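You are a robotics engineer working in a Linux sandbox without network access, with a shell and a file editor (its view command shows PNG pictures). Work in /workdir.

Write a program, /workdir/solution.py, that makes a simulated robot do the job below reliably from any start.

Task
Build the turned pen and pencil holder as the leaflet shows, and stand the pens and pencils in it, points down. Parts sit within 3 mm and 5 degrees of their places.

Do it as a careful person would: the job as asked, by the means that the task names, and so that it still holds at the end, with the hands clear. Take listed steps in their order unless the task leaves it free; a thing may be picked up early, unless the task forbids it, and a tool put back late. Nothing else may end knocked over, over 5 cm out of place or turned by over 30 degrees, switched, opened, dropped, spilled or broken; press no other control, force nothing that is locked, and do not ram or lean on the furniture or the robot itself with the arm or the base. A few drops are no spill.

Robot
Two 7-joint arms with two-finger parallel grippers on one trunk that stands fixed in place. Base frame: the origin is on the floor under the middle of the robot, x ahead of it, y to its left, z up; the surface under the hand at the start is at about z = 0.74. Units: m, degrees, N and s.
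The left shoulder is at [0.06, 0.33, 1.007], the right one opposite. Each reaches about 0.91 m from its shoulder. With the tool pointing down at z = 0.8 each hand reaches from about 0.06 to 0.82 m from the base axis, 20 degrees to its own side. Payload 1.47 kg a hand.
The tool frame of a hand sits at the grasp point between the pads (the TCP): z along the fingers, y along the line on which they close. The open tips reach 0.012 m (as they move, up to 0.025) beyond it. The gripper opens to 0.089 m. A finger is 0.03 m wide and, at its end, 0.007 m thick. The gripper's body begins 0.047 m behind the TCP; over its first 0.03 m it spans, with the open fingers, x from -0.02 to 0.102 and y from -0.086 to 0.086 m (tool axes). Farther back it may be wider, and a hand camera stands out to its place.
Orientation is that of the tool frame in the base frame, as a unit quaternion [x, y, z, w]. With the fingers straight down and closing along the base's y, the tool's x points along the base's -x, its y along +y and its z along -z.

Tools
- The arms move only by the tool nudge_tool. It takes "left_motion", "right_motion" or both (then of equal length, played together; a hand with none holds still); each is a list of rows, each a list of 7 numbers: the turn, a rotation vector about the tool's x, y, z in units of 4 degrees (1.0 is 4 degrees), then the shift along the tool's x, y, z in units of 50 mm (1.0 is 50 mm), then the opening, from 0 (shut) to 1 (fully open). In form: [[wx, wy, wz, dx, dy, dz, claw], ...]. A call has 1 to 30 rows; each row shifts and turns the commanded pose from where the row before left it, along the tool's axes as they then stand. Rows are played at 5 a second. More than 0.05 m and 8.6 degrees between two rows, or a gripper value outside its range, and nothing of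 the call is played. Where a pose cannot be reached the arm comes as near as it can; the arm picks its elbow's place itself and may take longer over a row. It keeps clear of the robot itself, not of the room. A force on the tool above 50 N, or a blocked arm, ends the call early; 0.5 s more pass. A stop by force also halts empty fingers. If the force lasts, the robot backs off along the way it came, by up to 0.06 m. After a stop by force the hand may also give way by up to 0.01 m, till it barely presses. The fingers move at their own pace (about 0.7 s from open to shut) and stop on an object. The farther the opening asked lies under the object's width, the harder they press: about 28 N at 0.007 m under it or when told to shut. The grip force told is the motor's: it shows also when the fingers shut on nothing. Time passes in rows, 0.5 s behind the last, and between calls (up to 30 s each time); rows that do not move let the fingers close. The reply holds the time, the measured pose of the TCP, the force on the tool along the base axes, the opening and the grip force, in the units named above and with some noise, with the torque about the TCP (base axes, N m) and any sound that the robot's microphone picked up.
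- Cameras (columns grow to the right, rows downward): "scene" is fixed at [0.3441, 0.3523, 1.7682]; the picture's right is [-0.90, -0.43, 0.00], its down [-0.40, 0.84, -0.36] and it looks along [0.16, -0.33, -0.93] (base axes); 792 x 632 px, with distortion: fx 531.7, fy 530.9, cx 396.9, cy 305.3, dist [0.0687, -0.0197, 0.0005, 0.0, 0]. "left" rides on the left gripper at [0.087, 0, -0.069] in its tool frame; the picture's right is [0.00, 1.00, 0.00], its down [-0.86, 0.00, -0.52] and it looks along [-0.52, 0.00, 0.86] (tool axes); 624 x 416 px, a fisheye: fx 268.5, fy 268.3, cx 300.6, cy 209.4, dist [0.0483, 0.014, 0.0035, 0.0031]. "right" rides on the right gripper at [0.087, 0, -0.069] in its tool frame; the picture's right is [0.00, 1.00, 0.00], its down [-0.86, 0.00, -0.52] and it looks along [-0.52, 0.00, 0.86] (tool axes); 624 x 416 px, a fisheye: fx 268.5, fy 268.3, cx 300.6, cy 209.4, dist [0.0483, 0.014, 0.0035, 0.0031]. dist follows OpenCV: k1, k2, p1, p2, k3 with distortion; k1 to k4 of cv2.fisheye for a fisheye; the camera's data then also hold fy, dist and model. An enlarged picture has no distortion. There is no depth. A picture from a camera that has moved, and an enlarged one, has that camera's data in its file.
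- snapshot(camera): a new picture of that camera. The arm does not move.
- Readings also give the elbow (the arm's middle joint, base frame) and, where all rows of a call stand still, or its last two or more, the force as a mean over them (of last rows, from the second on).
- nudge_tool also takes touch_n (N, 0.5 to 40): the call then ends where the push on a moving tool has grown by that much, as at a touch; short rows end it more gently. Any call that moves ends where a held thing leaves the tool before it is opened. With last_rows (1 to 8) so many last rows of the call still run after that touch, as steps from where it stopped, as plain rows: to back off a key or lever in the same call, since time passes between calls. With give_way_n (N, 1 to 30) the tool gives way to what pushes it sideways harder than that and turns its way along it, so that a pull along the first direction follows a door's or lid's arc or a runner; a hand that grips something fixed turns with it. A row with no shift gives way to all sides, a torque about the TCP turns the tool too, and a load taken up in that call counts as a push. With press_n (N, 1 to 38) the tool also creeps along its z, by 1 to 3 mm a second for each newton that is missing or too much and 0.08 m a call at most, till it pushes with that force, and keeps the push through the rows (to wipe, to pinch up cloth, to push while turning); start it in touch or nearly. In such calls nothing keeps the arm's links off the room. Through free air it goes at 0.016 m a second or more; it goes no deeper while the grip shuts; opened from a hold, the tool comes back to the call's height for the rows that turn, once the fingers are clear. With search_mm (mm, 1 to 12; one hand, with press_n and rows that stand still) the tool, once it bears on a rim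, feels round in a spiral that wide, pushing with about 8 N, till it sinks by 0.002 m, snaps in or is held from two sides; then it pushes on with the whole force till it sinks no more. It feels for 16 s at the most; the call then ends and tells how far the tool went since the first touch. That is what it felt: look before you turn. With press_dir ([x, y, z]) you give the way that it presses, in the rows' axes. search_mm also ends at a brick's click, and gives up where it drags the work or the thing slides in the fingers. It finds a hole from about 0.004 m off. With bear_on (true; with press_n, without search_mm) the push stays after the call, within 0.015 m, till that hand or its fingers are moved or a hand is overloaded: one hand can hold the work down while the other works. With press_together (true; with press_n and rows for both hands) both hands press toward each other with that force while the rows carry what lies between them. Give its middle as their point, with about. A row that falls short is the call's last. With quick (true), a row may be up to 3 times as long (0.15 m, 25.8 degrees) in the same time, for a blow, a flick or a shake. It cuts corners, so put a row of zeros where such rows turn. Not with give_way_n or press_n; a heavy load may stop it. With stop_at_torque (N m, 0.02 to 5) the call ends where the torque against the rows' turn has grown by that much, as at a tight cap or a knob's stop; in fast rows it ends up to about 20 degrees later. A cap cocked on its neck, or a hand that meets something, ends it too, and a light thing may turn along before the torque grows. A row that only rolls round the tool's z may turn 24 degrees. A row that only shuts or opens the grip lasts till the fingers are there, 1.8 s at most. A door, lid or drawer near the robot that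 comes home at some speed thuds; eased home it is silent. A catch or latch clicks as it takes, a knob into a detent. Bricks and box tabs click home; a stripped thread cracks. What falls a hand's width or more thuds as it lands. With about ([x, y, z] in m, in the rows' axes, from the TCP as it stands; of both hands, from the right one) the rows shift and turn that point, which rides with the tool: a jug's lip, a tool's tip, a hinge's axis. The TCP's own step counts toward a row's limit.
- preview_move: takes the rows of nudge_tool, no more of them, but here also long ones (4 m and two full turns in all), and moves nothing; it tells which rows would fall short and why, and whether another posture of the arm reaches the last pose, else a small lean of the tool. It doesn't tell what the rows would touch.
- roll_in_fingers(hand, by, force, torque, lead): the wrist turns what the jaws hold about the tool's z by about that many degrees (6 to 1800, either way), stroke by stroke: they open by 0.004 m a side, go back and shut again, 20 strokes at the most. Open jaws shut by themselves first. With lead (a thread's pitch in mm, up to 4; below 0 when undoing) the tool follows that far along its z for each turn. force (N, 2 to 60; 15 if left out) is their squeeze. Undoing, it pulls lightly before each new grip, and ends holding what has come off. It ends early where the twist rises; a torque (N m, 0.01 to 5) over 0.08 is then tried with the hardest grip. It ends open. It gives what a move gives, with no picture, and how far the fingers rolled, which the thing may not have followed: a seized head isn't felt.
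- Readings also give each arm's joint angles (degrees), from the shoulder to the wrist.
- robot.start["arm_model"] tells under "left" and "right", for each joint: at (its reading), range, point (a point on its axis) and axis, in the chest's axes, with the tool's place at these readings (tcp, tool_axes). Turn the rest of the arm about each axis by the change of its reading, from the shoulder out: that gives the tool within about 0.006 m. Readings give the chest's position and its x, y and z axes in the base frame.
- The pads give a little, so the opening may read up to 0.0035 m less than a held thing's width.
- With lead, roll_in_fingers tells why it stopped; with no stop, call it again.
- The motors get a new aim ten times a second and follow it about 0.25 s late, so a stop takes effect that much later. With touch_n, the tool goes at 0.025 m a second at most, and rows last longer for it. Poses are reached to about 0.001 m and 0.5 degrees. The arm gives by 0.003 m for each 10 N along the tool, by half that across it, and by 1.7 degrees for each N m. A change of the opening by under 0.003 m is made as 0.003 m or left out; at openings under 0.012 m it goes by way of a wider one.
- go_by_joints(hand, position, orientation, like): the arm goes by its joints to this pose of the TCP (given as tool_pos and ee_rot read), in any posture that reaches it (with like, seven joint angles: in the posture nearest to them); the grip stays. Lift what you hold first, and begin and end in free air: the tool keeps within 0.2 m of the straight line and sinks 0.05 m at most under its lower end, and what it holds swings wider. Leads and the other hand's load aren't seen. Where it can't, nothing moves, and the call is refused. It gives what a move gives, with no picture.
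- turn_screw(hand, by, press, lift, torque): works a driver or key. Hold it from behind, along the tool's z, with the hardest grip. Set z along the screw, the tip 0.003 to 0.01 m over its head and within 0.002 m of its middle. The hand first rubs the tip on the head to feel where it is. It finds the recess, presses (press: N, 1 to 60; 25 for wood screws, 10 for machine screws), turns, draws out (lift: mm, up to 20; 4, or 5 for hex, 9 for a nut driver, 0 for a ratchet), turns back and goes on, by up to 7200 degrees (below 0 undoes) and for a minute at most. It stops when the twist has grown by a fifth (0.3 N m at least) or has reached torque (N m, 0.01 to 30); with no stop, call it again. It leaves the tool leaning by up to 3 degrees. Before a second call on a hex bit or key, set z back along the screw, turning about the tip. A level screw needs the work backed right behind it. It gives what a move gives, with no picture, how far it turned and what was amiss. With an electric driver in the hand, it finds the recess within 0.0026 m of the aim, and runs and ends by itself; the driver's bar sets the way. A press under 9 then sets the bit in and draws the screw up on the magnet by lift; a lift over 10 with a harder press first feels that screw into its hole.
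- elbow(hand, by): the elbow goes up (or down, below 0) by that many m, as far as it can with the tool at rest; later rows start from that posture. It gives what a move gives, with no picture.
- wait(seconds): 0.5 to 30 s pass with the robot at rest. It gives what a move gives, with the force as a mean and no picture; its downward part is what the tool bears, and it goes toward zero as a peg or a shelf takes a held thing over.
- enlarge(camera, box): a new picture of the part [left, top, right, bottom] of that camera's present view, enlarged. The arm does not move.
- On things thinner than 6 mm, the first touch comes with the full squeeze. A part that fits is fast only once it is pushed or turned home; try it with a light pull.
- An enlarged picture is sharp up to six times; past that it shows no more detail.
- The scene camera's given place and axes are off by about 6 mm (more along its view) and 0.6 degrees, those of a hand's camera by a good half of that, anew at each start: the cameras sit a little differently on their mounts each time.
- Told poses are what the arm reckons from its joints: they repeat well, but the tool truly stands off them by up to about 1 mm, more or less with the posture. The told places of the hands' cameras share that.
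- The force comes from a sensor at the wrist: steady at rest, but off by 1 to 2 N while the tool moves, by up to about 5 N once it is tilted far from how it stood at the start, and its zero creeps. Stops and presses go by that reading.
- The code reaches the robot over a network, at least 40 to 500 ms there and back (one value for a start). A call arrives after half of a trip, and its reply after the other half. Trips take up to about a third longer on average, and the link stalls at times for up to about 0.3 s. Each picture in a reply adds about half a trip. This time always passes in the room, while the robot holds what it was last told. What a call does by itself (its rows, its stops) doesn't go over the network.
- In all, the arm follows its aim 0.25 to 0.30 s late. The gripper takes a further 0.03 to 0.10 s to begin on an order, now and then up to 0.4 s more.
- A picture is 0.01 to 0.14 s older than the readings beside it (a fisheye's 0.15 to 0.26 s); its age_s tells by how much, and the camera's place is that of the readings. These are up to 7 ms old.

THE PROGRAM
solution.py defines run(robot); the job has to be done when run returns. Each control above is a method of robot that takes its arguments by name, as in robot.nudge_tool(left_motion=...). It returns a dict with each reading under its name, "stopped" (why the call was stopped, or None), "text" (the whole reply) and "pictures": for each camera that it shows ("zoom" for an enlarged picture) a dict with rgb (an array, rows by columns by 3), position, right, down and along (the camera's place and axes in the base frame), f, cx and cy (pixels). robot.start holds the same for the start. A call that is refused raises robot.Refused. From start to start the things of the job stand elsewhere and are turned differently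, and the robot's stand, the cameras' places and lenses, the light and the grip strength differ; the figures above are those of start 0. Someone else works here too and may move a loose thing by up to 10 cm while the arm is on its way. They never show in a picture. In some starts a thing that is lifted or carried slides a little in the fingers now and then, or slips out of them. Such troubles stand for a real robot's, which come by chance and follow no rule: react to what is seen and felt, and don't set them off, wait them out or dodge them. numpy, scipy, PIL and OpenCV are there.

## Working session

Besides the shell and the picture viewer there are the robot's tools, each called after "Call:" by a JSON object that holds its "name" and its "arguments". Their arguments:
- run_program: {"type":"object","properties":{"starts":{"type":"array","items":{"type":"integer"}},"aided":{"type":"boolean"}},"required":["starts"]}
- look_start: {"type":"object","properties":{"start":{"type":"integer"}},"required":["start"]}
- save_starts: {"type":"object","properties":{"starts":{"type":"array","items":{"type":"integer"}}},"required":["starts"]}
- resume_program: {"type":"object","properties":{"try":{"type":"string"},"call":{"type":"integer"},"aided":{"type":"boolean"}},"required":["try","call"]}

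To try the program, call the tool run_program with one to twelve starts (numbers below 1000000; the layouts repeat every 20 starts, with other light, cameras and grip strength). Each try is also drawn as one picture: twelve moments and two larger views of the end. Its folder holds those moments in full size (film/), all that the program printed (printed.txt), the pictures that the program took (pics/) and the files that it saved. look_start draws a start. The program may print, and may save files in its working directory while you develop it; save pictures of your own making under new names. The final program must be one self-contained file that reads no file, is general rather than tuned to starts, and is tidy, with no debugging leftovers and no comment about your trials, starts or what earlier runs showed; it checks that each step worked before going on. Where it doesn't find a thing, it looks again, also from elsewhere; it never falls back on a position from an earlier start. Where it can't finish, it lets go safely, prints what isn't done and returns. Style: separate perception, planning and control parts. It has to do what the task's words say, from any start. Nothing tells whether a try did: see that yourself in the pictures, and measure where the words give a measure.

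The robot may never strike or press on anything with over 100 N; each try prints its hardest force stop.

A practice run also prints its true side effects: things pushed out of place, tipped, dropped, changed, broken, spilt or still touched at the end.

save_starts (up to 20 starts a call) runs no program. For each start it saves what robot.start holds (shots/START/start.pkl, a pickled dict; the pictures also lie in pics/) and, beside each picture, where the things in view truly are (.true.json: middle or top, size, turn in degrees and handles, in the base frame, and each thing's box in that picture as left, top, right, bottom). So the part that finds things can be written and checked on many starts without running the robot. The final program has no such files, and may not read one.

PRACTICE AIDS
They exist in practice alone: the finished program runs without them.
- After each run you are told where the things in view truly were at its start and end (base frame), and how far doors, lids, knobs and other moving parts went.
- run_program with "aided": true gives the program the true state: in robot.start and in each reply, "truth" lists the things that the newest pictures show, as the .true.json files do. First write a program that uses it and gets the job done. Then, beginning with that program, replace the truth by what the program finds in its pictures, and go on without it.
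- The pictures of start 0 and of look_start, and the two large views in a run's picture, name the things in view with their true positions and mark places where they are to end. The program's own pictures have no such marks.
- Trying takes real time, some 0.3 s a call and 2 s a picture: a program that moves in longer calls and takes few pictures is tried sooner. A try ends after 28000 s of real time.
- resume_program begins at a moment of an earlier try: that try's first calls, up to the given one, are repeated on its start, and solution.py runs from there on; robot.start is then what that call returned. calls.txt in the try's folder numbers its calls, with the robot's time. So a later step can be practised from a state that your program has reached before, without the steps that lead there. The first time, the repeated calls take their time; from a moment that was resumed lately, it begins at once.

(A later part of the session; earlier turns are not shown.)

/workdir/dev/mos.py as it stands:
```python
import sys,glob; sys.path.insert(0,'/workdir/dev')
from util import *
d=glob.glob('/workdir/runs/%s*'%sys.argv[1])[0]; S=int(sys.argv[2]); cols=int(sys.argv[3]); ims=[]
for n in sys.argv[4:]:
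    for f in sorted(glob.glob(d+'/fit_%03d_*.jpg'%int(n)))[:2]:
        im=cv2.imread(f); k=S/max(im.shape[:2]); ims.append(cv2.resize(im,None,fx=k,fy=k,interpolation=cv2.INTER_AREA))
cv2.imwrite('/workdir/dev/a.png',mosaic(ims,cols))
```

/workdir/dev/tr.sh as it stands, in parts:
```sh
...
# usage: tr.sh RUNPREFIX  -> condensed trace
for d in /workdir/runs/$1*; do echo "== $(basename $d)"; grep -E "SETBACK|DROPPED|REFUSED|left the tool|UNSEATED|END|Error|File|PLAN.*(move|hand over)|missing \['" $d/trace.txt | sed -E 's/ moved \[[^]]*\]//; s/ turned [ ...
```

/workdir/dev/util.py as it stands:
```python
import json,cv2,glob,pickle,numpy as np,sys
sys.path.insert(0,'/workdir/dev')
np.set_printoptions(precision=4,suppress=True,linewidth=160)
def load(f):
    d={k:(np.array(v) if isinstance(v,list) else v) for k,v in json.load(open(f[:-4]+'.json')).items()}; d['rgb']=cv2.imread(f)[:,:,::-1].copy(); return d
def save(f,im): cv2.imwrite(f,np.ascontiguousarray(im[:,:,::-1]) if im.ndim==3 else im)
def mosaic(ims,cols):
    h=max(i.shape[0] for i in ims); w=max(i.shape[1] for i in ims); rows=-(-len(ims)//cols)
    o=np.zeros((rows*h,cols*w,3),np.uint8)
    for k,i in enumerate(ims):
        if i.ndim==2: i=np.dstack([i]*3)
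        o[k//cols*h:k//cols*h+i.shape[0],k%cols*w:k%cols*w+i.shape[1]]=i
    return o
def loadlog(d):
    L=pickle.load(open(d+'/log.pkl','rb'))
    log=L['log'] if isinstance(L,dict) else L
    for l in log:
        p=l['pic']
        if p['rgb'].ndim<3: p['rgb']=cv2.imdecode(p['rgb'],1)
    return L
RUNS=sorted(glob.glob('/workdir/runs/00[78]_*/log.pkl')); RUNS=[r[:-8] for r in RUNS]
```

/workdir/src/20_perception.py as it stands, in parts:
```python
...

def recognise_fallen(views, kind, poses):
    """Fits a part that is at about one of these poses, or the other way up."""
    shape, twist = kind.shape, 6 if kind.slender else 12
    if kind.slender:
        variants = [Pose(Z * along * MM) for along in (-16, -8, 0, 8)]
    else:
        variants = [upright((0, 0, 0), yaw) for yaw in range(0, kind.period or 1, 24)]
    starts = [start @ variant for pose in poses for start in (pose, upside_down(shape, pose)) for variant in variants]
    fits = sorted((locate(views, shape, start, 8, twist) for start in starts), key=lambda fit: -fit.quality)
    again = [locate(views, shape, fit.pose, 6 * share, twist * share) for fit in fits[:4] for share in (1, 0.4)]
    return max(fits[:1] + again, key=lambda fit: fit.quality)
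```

Call:
{"name": "run_program", "arguments": {"starts": [43,45,47,49], "aided": true}}

```text
start 43: the program ran to its end; ended at 2332 s after 1467 calls; force stops 0; side effects: ds pen1 on the floor; picture: runs/017_start43/film.png
truly, at the start (base frame, m): desk base middle [0.648, -0.031, 0.75], turned -87.0 degrees; cup foot middle [0.455, 0.026, 0.76], turned 85.0 degrees; walnut band middle [0.783, 0.354, 0.748], turned 29.0 degrees; tall maple ring middle [0.769, -0.08, 0.757], turned 89.0 degrees; red band middle [0.445, 0.34, 0.748], turned -4.0 degrees; grooved cup rim middle [0.618, 0.229, 0.751], turned -86.0 degrees; drilled top middle [0.449, -0.311, 0.76], turned 159.0 degrees; paper clip dish middle [0.574, -0.194, 0.752], turned 177.0 degrees; turned pen middle [0.584, -0.305, 0.819], turned 98.0 degrees; green pencil middle [0.622, -0.298, 0.826], turned 98.0 degrees; turned pen middle [0.662, -0.293, 0.819], turned 98.0 degrees; green pencil middle [0.702, -0.286, 0.826], turned 98.0 degrees; turned pen middle [0.741, -0.283, 0.819], turned 98.0 degrees; green pencil middle [0.781, -0.277, 0.826], turned 98.0 degrees; star knob middle [0.565, -0.465, 0.752], turned 90.0 degrees; drying block middle [0.683, -0.29, 0.765], turned -82.0 degrees
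truly, at the end (base frame, m): desk base middle [0.649, -0.031, 0.75], turned -87.0 degrees; cup foot middle [0.647, 0.007, 0.773], turned 77.0 degrees; walnut band middle [0.648, 0.007, 0.797], turned 2.0 degrees; tall maple ring middle [0.648, 0.007, 0.817], turned 32.0 degrees; red band middle [0.648, 0.006, 0.838], turned -17.0 degrees; grooved cup rim middle [0.647, 0.006, 0.852], turned -101.0 degrees; drilled top middle [0.647, 0.006, 0.869], turned 153.0 degrees; paper clip dish middle [0.651, -0.084, 0.767], turned -112.0 degrees; turned pen middle [0.161, -0.33, 0.006], turned 54.0 degrees; green pencil middle [0.647, 0.027, 0.85], turned 142.0 degrees; turned pen middle [0.665, 0.018, 0.842], turned 161.0 degrees; green pencil middle [0.666, -0.004, 0.85], turned -131.0 degrees; turned pen middle [0.628, 0.016, 0.842], turned 131.0 degrees; green pencil middle [0.629, -0.005, 0.85], turned 145.0 degrees; star knob middle [0.565, -0.465, 0.752], turned 90.0 degrees; steel collar middle [0.565, -0.555, 0.745], turned 90.0 degrees
Setback: the tall maple ring has slipped out of the fingers.
Setback: the red band has slipped out of the fingers.
Setback: the grooved cup rim has slipped out of the fingers.
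Setback: the drilled top has slipped out of the fingers.
Setback: the paper clip dish has slipped out of the fingers.
Setback: the pen has slipped out of the fingers.
Setback: the pen isn't where it was expected.
Setback: the pen isn't where it was expected.
Setback: the pen isn't where it was expected.
Setback: the fingers missed the pen.
Setback: the pen isn't where it was expected.
Setback: the pen isn't where it was expected.
Setback: the pen isn't where it was expected.
Setback: the pen isn't where it was expected.
Setback: the pen isn't where it was expected.
Setback: the pen isn't where it was expected.
Setback: the pencil has slipped out of the fingers.
Setback: the pencil can't be set down as it is held.
Setback: the pencil isn't where it was expected.
Not in place: pen.

start 45: the program ran to its end; ended at 2675 s after 1458 calls; force stops 0; side effects: none; picture: runs/017_start45/film.png
truly, at the start (base frame, m): desk base middle [0.498, -0.093, 0.75], turned -172.0 degrees; cup foot middle [0.506, 0.069, 0.76], turned 82.0 degrees; walnut band middle [0.62, 0.25, 0.748], turned -128.0 degrees; tall maple ring middle [0.677, 0.122, 0.757], turned 179.0 degrees; red band middle [0.689, -0.02, 0.748], turned 96.0 degrees; grooved cup rim middle [0.705, -0.143, 0.751], turned 78.0 degrees; drilled top middle [0.639, -0.269, 0.76], turned -96.0 degrees; paper clip dish middle [0.795, -0.43, 0.752], turned 2.0 degrees; turned pen middle [0.493, -0.365, 0.819], turned 90.0 degrees; green pencil middle [0.532, -0.364, 0.826], turned 90.0 degrees; turned pen middle [0.572, -0.364, 0.819], turned 90.0 degrees; green pencil middle [0.612, -0.363, 0.826], turned 90.0 degrees; turned pen middle [0.652, -0.365, 0.819], turned 90.0 degrees;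 green pencil middle [0.692, -0.365, 0.826], turned 90.0 degrees; drying block middle [0.593, -0.364, 0.765], turned -90.0 degrees; star knob middle [0.565, -0.565, 0.752], turned 90.0 degrees
truly, at the end (base frame, m): desk base middle [0.499, -0.093, 0.75], turned -172.0 degrees; cup foot middle [0.537, -0.087, 0.773], turned 67.0 degrees; walnut band middle [0.537, -0.087, 0.797], turned -162.0 degrees; tall maple ring middle [0.538, -0.087, 0.817], turned 160.0 degrees; red band middle [0.537, -0.087, 0.838], turned 81.0 degrees; grooved cup rim middle [0.538, -0.087, 0.852], turned -65.0 degrees; drilled top middle [0.538, -0.087, 0.869], turned -53.0 degrees; paper clip dish middle [0.447, -0.1, 0.767], turned 60.0 degrees; turned pen middle [0.664, -0.294, 0.746], turned -56.0 degrees; green pencil middle [0.559, -0.084, 0.85], turned 97.0 degrees; turned pen middle [0.517, -0.089, 0.842], turned 120.0 degrees; green pencil middle [0.525, -0.07, 0.85], turned 119.0 degrees; turned pen middle [0.546, -0.068, 0.842], turned 113.0 degrees; green pencil middle [0.53, -0.106, 0.85], turned 114.0 degrees; star knob middle [0.565, -0.565, 0.752], turned 90.0 degrees; drying block middle [0.593, -0.364, 0.765], turned -90.0 degrees
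Setback: the cup foot has slipped out of the fingers.
Setback: the tall maple ring has slipped out of the fingers.
Setback: the grooved cup rim has slipped out of the fingers.
Setback: the grooved cup rim can't be set down as it is held.
Setback: the drilled top has slipped out of the fingers.
Setback: the paper clip dish has slipped out of the fingers.
Setback: the pen has slipped out of the fingers.
Setback: the pen can't be set down as it is held.
Setback: the pen can't be set down as it is held.
Setback: the pen can't be set down as it is held.
Setback: the pen can't be set down as it is held.
Setback: the pen can't be set down as it is held.
Setback: the pen can't be set down as it is held.
Setback: the pen can't be set down as it is held.
Setback: the pen can't be set down as it is held.
Setback: the pen can't be set down as it is held.
Setback: the pen can't be set down as it is held.
Setback: the pencil has slipped out of the fingers.
Not in place: pen.

start 47: the program ran to its end; ended at 1045 s after 807 calls; force stops 0; side effects: none; picture: runs/017_start47/film.png
truly, at the start (base frame, m): desk base middle [0.57, 0.1, 0.75], turned -90.0 degrees; cup foot middle [0.39, 0.217, 0.76], turned 174.0 degrees; walnut band middle [0.594, 0.448, 0.748], turned 132.0 degrees; tall maple ring middle [0.573, 0.28, 0.757], turned -152.0 degrees; red band middle [0.451, 0.39, 0.748], turned 79.0 degrees; grooved cup rim middle [0.702, 0.19, 0.751], turned -156.0 degrees; drilled top middle [0.701, -0.049, 0.76], turned -92.0 degrees; paper clip dish middle [0.345, 0.084, 0.752], turned -34.0 degrees; turned pen middle [0.553, -0.159, 0.819], turned 64.0 degrees; green pencil middle [0.588, -0.174, 0.826], turned 64.0 degrees; turned pen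 middle [0.624, -0.192, 0.819], turned 64.0 degrees; green pencil middle [0.661, -0.208, 0.826], turned 64.0 degrees; turned pen middle [0.696, -0.227, 0.819], turned 64.0 degrees; green pencil middle [0.732, -0.244, 0.826], turned 64.0 degrees; steel collar middle [0.515, -0.455, 0.745], turned 90.0 degrees; padauk segment middle [0.5, -0.82, 0.751], turned -1.0 degrees
truly, at the end (base frame, m): desk base middle [0.57, 0.1, 0.75], turned -90.0 degrees; cup foot middle [0.57, 0.138, 0.773], turned -177.0 degrees; walnut band middle [0.517, 0.206, 0.759], turned 91.0 degrees; tall maple ring middle [0.573, 0.28, 0.757], turned -152.0 degrees; red band middle [0.451, 0.39, 0.748], turned 79.0 degrees; grooved cup rim middle [0.702, 0.19, 0.751], turned -156.0 degrees; drilled top middle [0.701, -0.049, 0.76], turned -92.0 degrees; paper clip dish middle [0.57, 0.049, 0.767], turned -14.0 degrees; turned pen middle [0.553, -0.159, 0.819], turned 64.0 degrees; green pencil middle [0.588, -0.174, 0.826], turned 64.0 degrees; turned pen middle [0.624, -0.192, 0.819], turned 64.0 degrees; green pencil middle [0.661, -0.208, 0.826], turned 64.0 degrees; turned pen middle [0.696, -0.227, 0.819], turned 64.0 degrees; green pencil middle [0.732, -0.244, 0.826], turned 64.0 degrees; steel collar middle [0.515, -0.455, 0.745], turned 90.0 degrees; star knob middle [0.515, -0.365, 0.752], turned 90.0 degrees
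Setback: the cup foot has slipped out of the fingers.
Setback: the walnut band has slipped out of the fingers.
Setback: the walnut band can't be found.
Setback: the walnut band can't be found.
Setback: the walnut band can't be found.
Setback: the walnut band can't be found.
Setback: the walnut band can't be found.
Setback: the walnut band can't be found.
Setback: the walnut band can't be reached.
Setback: the walnut band can't be found.
Setback: the walnut band can't be found.
Not in place: walnut band, tall maple ring, red band, grooved cup rim, drilled top, pen, pen, pen, pencil, pencil, pencil.

start 49: the program ran to its end; ended at 1581 s after 1025 calls; force stops 0; side effects: none; picture: runs/017_start49/film.png
truly, at the start (base frame, m): desk base middle [0.49, 0.045, 0.75], turned 169.0 degrees; cup foot middle [0.634, 0.238, 0.76], turned 151.0 degrees; walnut band middle [0.628, 0.399, 0.748], turned -13.0 degrees; tall maple ring middle [0.752, 0.35, 0.757], turned -101.0 degrees; red band middle [0.658, 0.123, 0.748], turned -7.0 degrees; grooved cup rim middle [0.508, 0.265, 0.751], turned -23.0 degrees; drilled top middle [0.725, -0.045, 0.76], turned -98.0 degrees; paper clip dish middle [0.487, -0.154, 0.752], turned 24.0 degrees; turned pen middle [0.58, -0.158, 0.819], turned 89.0 degrees; green pencil middle [0.618, -0.158, 0.826], turned 89.0 degrees; turned pen middle [0.659, -0.159, 0.819], turned 89.0 degrees; green pencil middle [0.699, -0.158, 0.826], turned 89.0 degrees; turned pen middle [0.739, -0.161, 0.819], turned 89.0 degrees; green pencil middle [0.778, -0.162, 0.826], turned 89.0 degrees; steel collar middle [0.565, -0.455, 0.745], turned 90.0 degrees
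truly, at the end (base frame, m): desk base middle [0.491, 0.045, 0.75], turned 169.0 degrees; cup foot middle [0.528, 0.038, 0.773], turned 123.0 degrees; walnut band middle [0.529, 0.037, 0.797], turned -55.0 degrees; tall maple ring middle [0.53, 0.037, 0.817], turned -131.0 degrees; red band middle [0.53, 0.037, 0.838], turned -19.0 degrees; grooved cup rim middle [0.53, 0.037, 0.852], turned -64.0 degrees; drilled top middle [0.53, 0.037, 0.869], turned -72.0 degrees; paper clip dish middle [0.44, 0.054, 0.767], turned 22.0 degrees; turned pen middle [0.537, 0.017, 0.842], turned -170.0 degrees; green pencil middle [0.516, 0.021, 0.85], turned 85.0 degrees; turned pen middle [0.508, 0.042, 0.842], turned 111.0 degrees; green pencil middle [0.55, 0.033, 0.85], turned 44.0 degrees; turned pen middle [0.544, 0.053, 0.842], turned 119.0 degrees; green pencil middle [0.523, 0.057, 0.85], turned 117.0 degrees; steel collar middle [0.565, -0.455, 0.745], turned 90.0 degrees; star knob middle [0.565, -0.365, 0.752], turned 90.0 degrees
Setback: the cup foot isn't where it was expected.
Setback: the cup foot has slipped out of the fingers.
Setback: the tall maple ring has slipped out of the fingers.
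Setback: the paper clip dish has slipped out of the fingers.
Setback: the pen has slipped out of the fingers.
Setback: the pen doesn't sit well in the fingers.
Setback: the pencil has slipped out of the fingers.
Setback: the pencil has slipped out of the fingers.
The holder is built and the pens and pencils stand in it.
```

```bash
cd /workdir; awk '/DROPPED pen /{f=1} f' runs/017_start43/trace.txt | grep -E "SETBACK|DROPPED|PLAN|fallen|refine|locate pen|STOPPED" | sed -E 's/ turned [0-9.]+//; s/recognise_fallen/rf/; s/TRUTH //' | cut -c1-150 | sed -n '1,12p;22,50p'
```

```text
#603 DROPPED pen [0.64, -0.079, 0.885]
#604 SETBACK the pen has slipped out of the fingers
  #621 refine pen q 0.51 n 142 moved [2.44, -1.45, -0.04] lean 0.69 d=[-0.3, -1.5, -0.5] tilt 1 
  #621 fallen pen 2 0.54 [0.664, -0.294, 0.839] lean 164.96 d=[1.6, -1.2, 20.0] tilt 1
  #622 rf pen q 0.43 n 79 moved [-2.06, -0.21, 3.27] lean 165.02 d=[-0.6, -1.5, 23.3] tilt 1 
  #623 rf pen q 0.6 n 100 moved [11.01, -1.77, -1.4] lean 175.19 d=[-0.2, 2.8, 16.4] tilt 1 
#623 PLAN pen seat [0.66, -0.293, 0.818] lean 0 cost 2.25 right tilt 20 az -30 t=948
  #633 refine pen q 0.61 n 108 moved [4.29, -1.79, 2.09] lean 0.95 d=[1.1, -1.4, 1.6] tilt 1 
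  #636 refine pen q 0.66 n 108 moved [0.51, -0.3, -0.05] lean 1.01 d=[1.5, -1.6, 1.5] tilt 1 
  #639 locate pen q 0.64 n 185 moved [-1.14, -0.09, 1.24] lean 1.14 d=[0.5, -0.8, 0.3] tilt 1 
  #645 locate pen q 0.63 n 186 moved [-0.02, 0.06, 0.49] lean 0.31 d=[0.0, -0.9, 0.5] tilt 0 
  #646 refine drilled top q 0.65 n 454 moved [0.19, -0.1, -0.3] lean 0.0 d=[0.2, -0.2, 1.3] tilt 0 dyaw -0.4 
  #720 refine pen q 0.64 n 96 moved [6.26, 7.14, 0.58] lean 2.96 d=[6.9, 2.5, 1.1] tilt 3 
#720 PLAN pen hand over [0.661, -0.294, 0.842] lean 165 cost 5.11 right tilt 83 az -64 t=1110
  #730 refine pen q 0.62 n 52 moved [-5.98, -4.93, 2.84] lean 166.23 d=[-16.2, -319.8, 2.7] tilt 2 
  #733 refine pen q 0.19 n 113 moved [-0.11, 0.58, -6.45] lean 166.35 d=[-12.1, -314.5, -3.7] tilt 2 
#733 SETBACK the pen isn't where it was expected
  #756 refine pencil q 0.61 n 122 moved [5.65, 3.54, -0.83] lean 4.31 d=[0.9, -1.2, -1.1] tilt 4 
  #756 fallen pen 1 0.47 [0.673, 0.027, 0.885] lean 143.64 d=[5.6, 8.6, 42.8] tilt 2
  #757 rf pen q 0.19 n 146 moved [3.94, 0.67, -0.18] lean 149.91 d=[-1.5, 5.9, 38.3] tilt 2 
  #757 fallen pen 1 0.22 [0.694, 0.049, 0.829] lean 142.55 d=[26.5, 30.6, -12.9] tilt 2
  #758 rf pen q 0.31 n 90 moved [-1.32, 1.94, 12.22] lean 1.26 d=[18.8, -32.3, 13.3] tilt 3 
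  #759 rf pen q 0.28 n 49 moved [1.45, 0.57, -19.43] lean 5.4 d=[18.2, -25.9, -18.7] tilt 3 
  #779 refine pencil q 0.66 n 125 moved [0.96, -4.07, 0.18] lean 1.46 d=[0.6, -0.5, 0.2] tilt 1 
  #780 refine pencil q 0.34 n 122 moved [5.52, -3.92, -0.99] lean 1.26 d=[6.5, -5.4, -1.0] tilt 4 
  #780 fallen pen 2 0.43 [0.672, 0.029, 0.873] lean 149.27 d=[5.4, 11.4, 30.7] tilt 2
  #781 rf pen q 0.22 n 169 moved [16.6, 11.81, -1.53] lean 155.9 d=[14.8, 17.4, 25.3] tilt 2 
  #782 rf pen q 0.53 n 73 moved [7.36, -4.12, 6.41] lean 151.4 d=[2.1, 7.0, 35.8] tilt 2 
  #782 fallen pencil 2 0.3 [0.617, -0.293, 0.849] lean 156.5 d=[-1.3, 8.8, 22.8] tilt 4
  #783 rf pencil q 0.23 n 88 moved [19.66, -45.24, -140.25] lean 19.5 d=[-8.1, 14.4, 31.3] tilt 4 
  #783 fallen pencil 1 0.34 [0.619, -0.3, 0.82] lean 5.74 d=[1.2, 1.6, -5.7] tilt 4
  #784 rf pencil q 0.67 n 92 moved [-11.23, -12.06, 176.66] lean 175.82 d=[0.4, -1.4, 11.6] tilt 4 
  #785 rf pencil q 0.74 n 118 moved [-2.38, -5.45, 6.31] lean 4.17 d=[0.3, -2.2, 0.8] tilt 4 
#785 PLAN pen hand over [0.669, 0.025, 0.878] lean 151 cost 3.93 left tilt 61 az -97 t=1191
  #798 refine pen q 0.17 n 102 moved [12.04, 5.51, -0.08] lean 151.83 d=[13.8, 12.0, 35.4] tilt 2 
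#798 SETBACK the pen isn't where it was expected
  #815 fallen pen 1 0.5 [0.666, 0.016, 0.9] lean 142.31 d=[-0.5, -1.8, 57.9] tilt 2
  #816 rf pen q 0.15 n 144 moved [7.03, 17.62, -2.74] lean 156.22 d=[-3.3, 3.7, 46.2] tilt 2 
  #817 rf pen q 0.47 n 73 moved [3.29, 9.23, -11.47] lean 146.64 d=[2.1, 2.7, 43.2] tilt 2 
#817 PLAN pen hand over [0.669, 0.021, 0.885] lean 147 cost 15.02 left tilt 19 az 72 t=1256
  #828 refine pen q 0.19 n 111 moved [-10.62, 10.92, -4.1] lean 147.68 d=[0.9, 4.5, 38.4] tilt 2 
```

```bash
cd /workdir && grep -n -B14 -m1 "rim can't be set" runs/017_start45/trace.txt | cut -c1-170;  grep -n -B17 -m1 "pen can't be set" runs/017_start45/trace.txt | cut -c1-170; grep -n -B5 -m1 "pencil can't be set" runs/017_start43/trace.txt | cut -c1-170; grep -n -B4 -m1 "sit well" runs/017_start49/trace.txt | cut -c1-170
```

```text
208-  #329 recognise paper clip dish q 0.62 n 213 moved [2.4, -2.89, 0.54] lean 0.0 turned 0.0 TRUTH d=[-0.1, -0.4, 1.0] tilt 0 
209-  #329 fallen grooved cup rim 2 0.79 [0.456, -0.179, 0.764] lean 172.32 TRUTH d=[-1.1, -0.5, 1.3] tilt 162
210-  #330 recognise_fallen grooved cup rim q 0.62 n 286 moved [1.9, -1.81, -1.2] lean 162.23 turned 11.72 TRUTH d=[0.0, -0.1, 0.5] tilt 162 
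211-  #331 recognise_fallen grooved cup rim q 0.53 n 264 moved [0.76, -3.64, -2.2] lean 162.28 turned 11.71 TRUTH d=[-1.1, -1.9, -0.5] tilt 162 
212-#331 UNSEATED grooved cup rim [-79.76, -95.4, -66.56] 162.23
213-#331 STOCK 4 views, missing [] 18s
214-#331 PLAN grooved cup rim move [0.457, -0.179, 0.764] lean 162 cost 2.62 left tilt 48 az -49 t=531
215-  #334 swing r 2 legs 23.2s top 1.100 to [0.42, -0.47, 1.1] err [0.1, -0.1, 0.0] 0.27  [-22, -39, -5, 140, 13, 53, -32] off 0.41
216-  #344 swing l 8 legs 15.9s top 1.021 to [0.453, -0.178, 0.827] err [0.41, -0.27, -0.03] 0.17  [68, 36, -5, 118, 45, -24, -37] off 0.35
217-  #345 refine grooved cup rim q 0.6 n 257 moved [-0.52, -0.21, -0.6] lean 162.36 turned 0.13 TRUTH d=[-0.5, -0.3, -0.1] tilt 162 
218-  #346 move l 14.4mm err [-0.07, -0.33, 0.42] 0.23 F [-0.1, -0.2, 0.2]  
219-  #347 move l 40.5mm err [0.23, -0.46, -0.61] 0.2 F [0.1, -0.1, 0.4]  {'touch_n': 6}
220-  #348 refine grooved cup rim q 0.62 n 265 moved [-0.02, 0.03, -0.31] lean 162.46 turned 0.17 TRUTH d=[-0.5, -0.3, -0.4] tilt 162 
221-  #350 move l 36.1mm err [0.33, 0.14, -0.47] 0.2 F [-0.1, 0.0, -0.3]  
222:#350 SETBACK the grooved cup rim can't be set down as it is held
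501-  #798 move r 5.2mm err [1.17, 1.4, -0.38] 0.13 F [0.6, 0.6, -0.9]  {'in_touch': True}
502-  #799 move r 5.0mm err [1.17, 1.5, -0.18] 0.13 F [0.8, 0.3, -0.9]  {'in_touch': True}
503-  #800 move r 3.8mm err [1.17, 1.4, -0.73] 0.13 F [0.8, 0.7, -0.7]  {'in_touch': True}
504-  #801 move r 0.0mm err [1.4, 1.7, -0.2] 0.14 F [0.4, 0.0, -0.6]  {'in_touch': True}
505-  #803 move r 50.2mm err [1.4, 1.6, -0.4] 0.0 F [0.9, 0.7, -0.7]  
506-  #804 refine pen q 0.69 n 86 moved [-0.08, 0.32, -0.14] lean 0.44 turned 0.44 TRUTH d=[3.3, 1.7, 0.4] tilt 3 
507-#804 SEATED pen [-0.08, 0.32, -0.14] 0.44
508-#804 PLAN pen move [0.66, -0.292, 0.746] lean 90 cost 8.74 right tilt 20 az 34 t=1368
509-  #812 swing r 6 legs 10.5s top 0.974 to [0.663, -0.291, 0.821] err [-0.47, 0.1, 0.1] 0.03  [7, 53, -2, 60, -5, 86, -28] off 1.0
510-  #813 refine pen q 0.54 n 186 moved [-0.78, 1.04, 1.3] lean 89.82 turned 0.25 TRUTH d=[-0.0, 0.7, 0.5] tilt 90 
511-  #814 move r 9.3mm err [0.02, 0.36, 0.19] 0.15 F [0.9, 0.9, -0.3]  
512-  #815 move r 40.2mm err [-0.03, 0.48, -0.28] 0.15 F [1.0, 1.0, -0.1]  {'touch_n': 6}
513-  #816 refine pen q 0.59 n 182 moved [0.01, -0.27, -0.34] lean 89.99 turned 0.18 TRUTH d=[-0.0, 0.4, -0.1] tilt 90 
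514-  #817 STOPPED stopped in row 5 (right hand): the force on the tool changed by as much as was asked; the commanded pose now l
515-  #817 move r 4.7mm err [0.47, 0.48, 2.82] 0.15 F [0.6, 1.4, 0.6] NOT OK {'touch_n': 3}
516-  #818 move r 0.5mm err [0.1, -0.1, -0.5] 0.0 F [0.8, 1.1, 0.2]  {'in_touch': True}
517-  #820 move r 182.8mm err [0.4, 0.1, -0.51] 0.38 F [1.2, 1.1, -0.8]  
518:#820 SETBACK the pen can't be set down as it is held
841-  #1323 refine pencil q 0.69 n 145 moved [-0.4, 0.42, -1.55] lean 89.26 turned 0.46 TRUTH d=[0.2, 0.2, -1.1] tilt 90 
842-  #1324 STOPPED stopped in row 4 (left hand): the force on the tool changed by as much as was asked; the commanded pose now li
843-  #1324 move l 5.0mm err [-0.2, 0.4, 5.2] 0.23 F [-0.6, -1.2, 1.3] NOT OK {'touch_n': 3}
844-  #1325 move l 0.5mm err [0.1, -0.1, -0.5] 0.11 F [-0.6, -1.2, 0.7]  {'in_touch': True}
845-  #1327 move l 20.5mm err [0.1, -0.1, -0.1] 0.11 F [-0.4, -1.6, 0.3]  
846:#1327 SETBACK the pencil can't be set down as it is held
425-  #644 move r 100.3mm err [0.23, -0.8, -0.01] 0.29 F [-0.6, 1.6, 0.5]  
426-  #649 swing r 4 legs 8.7s top 1.100 to [0.42, -0.47, 1.1] err [-0.3, 0.2, -0.1] 0.26  [-22, -40, -5, 140, 12, 53, -31] off 0.59
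427-  #650 locate pen q 0.34 n 159 moved [8.44, -0.49, 1.95] lean 1.67 turned 2.21 TRUTH d=[5.5, -9.7, -5.1] tilt 5 
428-  #650 locate pen q 0.31 n 130 moved [29.77, -0.03, 6.58] lean 4.28 turned 7.86 TRUTH d=[16.3, -17.2, 2.7] tilt 5 
429:#650 SETBACK the pen doesn't sit well in the fingers
```

```bash
cd /workdir && awk '/DROPPED walnut/{f=1} f' runs/017_start47/trace.txt | grep -E "SETBACK|walnut|STOCK" | sed -E 's/ turned [0-9.]+//; s/ moved \[[^]]*\]//; s/recognise_fallen/rf/; s/TRUTH //; s/walnut band/wb/' | cut -c1-120 | sed -n '1,26p'; grep -B8 "be reached" runs/017_start47/trace.txt | cut -c1-160; sed -n 408,428p runs/017_start49/trace.txt | cut -c1-170; python3 dev/mos.py 017_start49 420 4 637 640 650
```

```text
#153 DROPPED wb [0.514, 0.187, 0.812]
#154 SETBACK the wb has slipped out of the fingers
  #176 recognise wb q 0.2 n 283 lean 180.0 d=[187.9, -253.3, -11.7] tilt 19 
  #181 fallen wb 8 0.25 [0.519, 0.205, 0.757] lean 14.88 d=[2.1, -1.0, -1.8] tilt 19
  #182 rf wb q 0.58 n 340 lean 0.58 d=[54.1, -68.7, 26.5] tilt 19 
  #183 rf wb q 0.54 n 161 lean 0.27 d=[53.4, -68.1, 26.3] tilt 19 
#183 STOCK 4 views, missing ['wb'] 19s
  #208 recognise wb q 0.21 n 283 lean 180.0 d=[186.5, -251.1, -10.4] tilt 19 
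  #212 fallen wb 8 0.43 [0.825, 0.006, 0.784] lean 91.99 d=[308.4, -200.3, 25.1] tilt 19
  #213 rf wb q 0.33 n 231 lean 69.14 d=[298.9, -206.5, 16.8] tilt 19 
  #214 rf wb q 0.36 n 232 lean 68.02 d=[295.2, -205.3, 23.0] tilt 19 
  #214 fallen wb 8 0.21 [0.521, 0.205, 0.759] lean 168.91 d=[4.1, -1.4, 0.0] tilt 19
  #215 rf wb q 0.54 n 147 lean 0.99 d=[53.5, -68.0, 26.8] tilt 19 
  #216 rf wb q 0.7 n 64 lean 0.17 d=[54.1, -67.7, 28.1] tilt 19 
#217 STOCK 8 views, missing ['wb'] 40s
#217 SETBACK the wb can't be found
  #239 recognise wb q 0.21 n 283 lean 180.0 d=[188.5, -251.9, -12.3] tilt 19 
  #244 fallen wb 5 0.38 [0.829, 0.009, 0.78] lean 91.48 d=[311.5, -196.6, 21.3] tilt 19
  #245 rf wb q 0.21 n 296 lean 81.91 d=[309.5, -205.4, 21.2] tilt 19 
  #246 rf wb q 0.34 n 229 lean 57.91 d=[290.8, -213.9, 25.1] tilt 19 
  #246 fallen wb 8 0.21 [0.519, 0.206, 0.76] lean 164.8 d=[2.2, -0.4, 0.5] tilt 19
  #247 rf wb q 0.57 n 232 lean 0.97 d=[54.6, -68.4, 26.1] tilt 19 
  #248 rf wb q 0.58 n 250 lean 0.13 d=[53.5, -67.1, 26.7] tilt 19 
#248 STOCK 4 views, missing ['wb'] 26s
  #273 recognise wb q 0.21 n 387 lean 0.0 d=[186.6, -253.9, -10.6] tilt 19 
  #277 fallen wb 8 0.45 [0.828, 0.002, 0.782] lean 89.18 d=[311.4, -204.0, 23.0] tilt 19
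  #568 recognise paper clip dish q 0.13 n 79 moved [1.59, -7.09, 25.05] lean 180.0 turned 180.0 TRUTH d=[259.1, -43.6, 0.6] tilt 0 
  #568 fallen walnut band 7 0.42 [0.826, 0.006, 0.78] lean 85.81 TRUTH d=[309.3, -200.4, 21.1] tilt 19
  #569 recognise_fallen walnut band q 0.22 n 220 moved [-8.32, -0.33, -6.75] lean 66.24 turned 21.2 TRUTH d=[300.3, -200.7, 17.0] tilt 19 
  #570 recognise_fallen walnut band q 0.27 n 274 moved [1.66, -0.96, -9.46] lean 75.44 turned 16.28 TRUTH d=[310.7, -201.7, 13.0] tilt 19 
  #570 fallen walnut band 2 0.39 [0.236, 0.271, 0.807] lean 131.61 TRUTH d=[-280.6, 65.2, 47.7] tilt 19
  #571 recognise_fallen walnut band q 0.57 n 238 moved [-9.91, -4.79, -0.68] lean 129.17 turned 8.88 TRUTH d=[-290.2, 59.3, 47.3] tilt 19 
#571 UNSEATED walnut band [-349.66, 127.66, 21.96] 129.17
#571 STOCK 4 views, missing [] 25s
#571 SETBACK the walnut band can't be reached
  #601 refine pen q 0.67 n 92 moved [0.78, 0.29, 1.5] lean 1.08 turned 1.08 TRUTH d=[1.7, 1.0, 1.9] tilt 0 
#601 SEATED pen [0.78, 0.29, 1.5] 1.08
#601 PLAN pen hand over [0.45, 0.018, 0.784] lean 107 cost 7.07 right tilt 40 az -54 t=865
  #612 swing r 9 legs 14.2s top 0.982 to [0.451, 0.004, 0.864] err [0.03, 0.17, -0.15] 0.13  [61, 19, -7, 117, -48, 57, 145] off 2.32
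  #613 refine pen q 0.43 n 138 moved [-4.82, 6.64, -7.96] lean 100.02 turned 7.39 TRUTH d=[-0.1, -0.4, 0.0] tilt 90 
  #614 move r 17.1mm err [0.1, -0.08, 0.21] 0.21 F [-1.0, 1.0, 0.0]  
  #615 move r 40.2mm err [0.02, -0.09, -0.0] 0.29 F [-0.9, 1.0, -0.2]  {'touch_n': 6}
  #616 refine pen q 0.49 n 166 moved [-0.67, -1.32, -0.75] lean 98.99 turned 1.32 TRUTH d=[-0.0, -1.0, 0.5] tilt 90 
  #617 move r 5.0mm err [0.02, 0.41, -0.3] 0.29 F [-0.7, 1.0, 0.2]  {'touch_n': 3}
  #618 move r 0.5mm err [0.0, 0.0, -0.4] 0.0 F [-0.6, 1.1, 0.1]  {'in_touch': True}
  #620 move r 163.5mm err [-0.3, 0.7, -0.89] 0.0 F [-0.5, 1.2, -0.6]  
  #632 swing r 11 legs 15.0s top 0.970 to [0.481, -0.021, 0.954] err [-0.44, 0.46, -0.1] 0.18  [11, 10, 2, 126, 81, 69, 46] off 0.3
  #637 swing l 3 legs 7.1s top 1.101 to [0.476, 0.005, 1.102] err [0.75, 1.58, 0.14] 0.07  [34, -15, 4, 124, -2, 35, 6] off 1.58
  #638 refine pen q 0.38 n 163 moved [-0.11, -2.94, 1.24] lean 1.11 turned 0.94 TRUTH d=[0.4, -3.3, -0.4] tilt 10 
  #639 move l 10.8mm err [-0.32, 0.27, -0.26] 0.09 F [0.3, 0.6, 1.0]  
  #640 move l 39.7mm err [-0.34, -0.16, -0.26] 0.09 F [0.4, 0.6, 1.0]  {'touch_n': 6}
  #641 refine pen q 0.45 n 159 moved [-2.29, -2.09, -7.82] lean 3.82 turned 2.77 TRUTH d=[1.5, -6.3, -8.3] tilt 9 
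  #644 move r 100.3mm err [0.23, -0.8, -0.01] 0.29 F [-0.6, 1.6, 0.5]  
  #649 swing r 4 legs 8.7s top 1.100 to [0.42, -0.47, 1.1] err [-0.3, 0.2, -0.1] 0.26  [-22, -40, -5, 140, 12, 53, -31] off 0.59
  #650 locate pen q 0.34 n 159 moved [8.44, -0.49, 1.95] lean 1.67 turned 2.21 TRUTH d=[5.5, -9.7, -5.1] tilt 5 
  #650 locate pen q 0.31 n 130 moved [29.77, -0.03, 6.58] lean 4.28 turned 7.86 TRUTH d=[16.3, -17.2, 2.7] tilt 5 
```

```bash
cd /workdir; ls; ls dev src runs | head -150; wc -l src/*
```

```text
dev
pics
runs
shots
solution.py
src
start0
dev:
40_old.py
a.png
b.png
build.py
bundle.pkl
bundle.py
c.png
collect1.py
core0.py
core1.py
drop.py
ed.py
exp1.py
ims.pkl
kin.py
lay.py
lib0.py
mos.py
mounts0.pkl
o1.txt
o2.txt
prof0.py
rec.py
refit.py
shapes1.py
sol.py
src_v1
src_v2
sviews.pkl
t1.py
t10.py
t11.py
t12.py
t13.py
t14.py
t15.py
t16.py
t17.py
t18.py
t19.py
t2.py
t20.py
t21.py
t22.py
t23.py
t24.py
t25.py
t26.py
t27.py
t28.py
t3.py
t4.py
t5.py
t6.py
t7.py
t8.py
t9.py
tr.sh
util.py
views.pkl

runs:
002_start0
003_start0
004_start0
005_start0
006_start0
007_start20
008_start21
008_start22
008_start23
008_start24
008_start25
008_start26
008_start28
008_start30
008_start33
008_start34
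008_start38
008_start39
009_start0
010_start0
011_start0
012_start0
013_start1
013_start2
013_start3
013_start4
013_start5
013_start6
013_start7
013_start8
014_start0
015_start0
015_start2
016_start40
016_start42
016_start43
017_start43
017_start45
017_start47
017_start49

src:
00_head.py
10_models.py
20_perception.py
30_planning.py
40_control.py
   91 src/00_head.py
  314 src/10_models.py
  384 src/20_perception.py
  495 src/30_planning.py
  556 src/40_control.py
 1840 total
```

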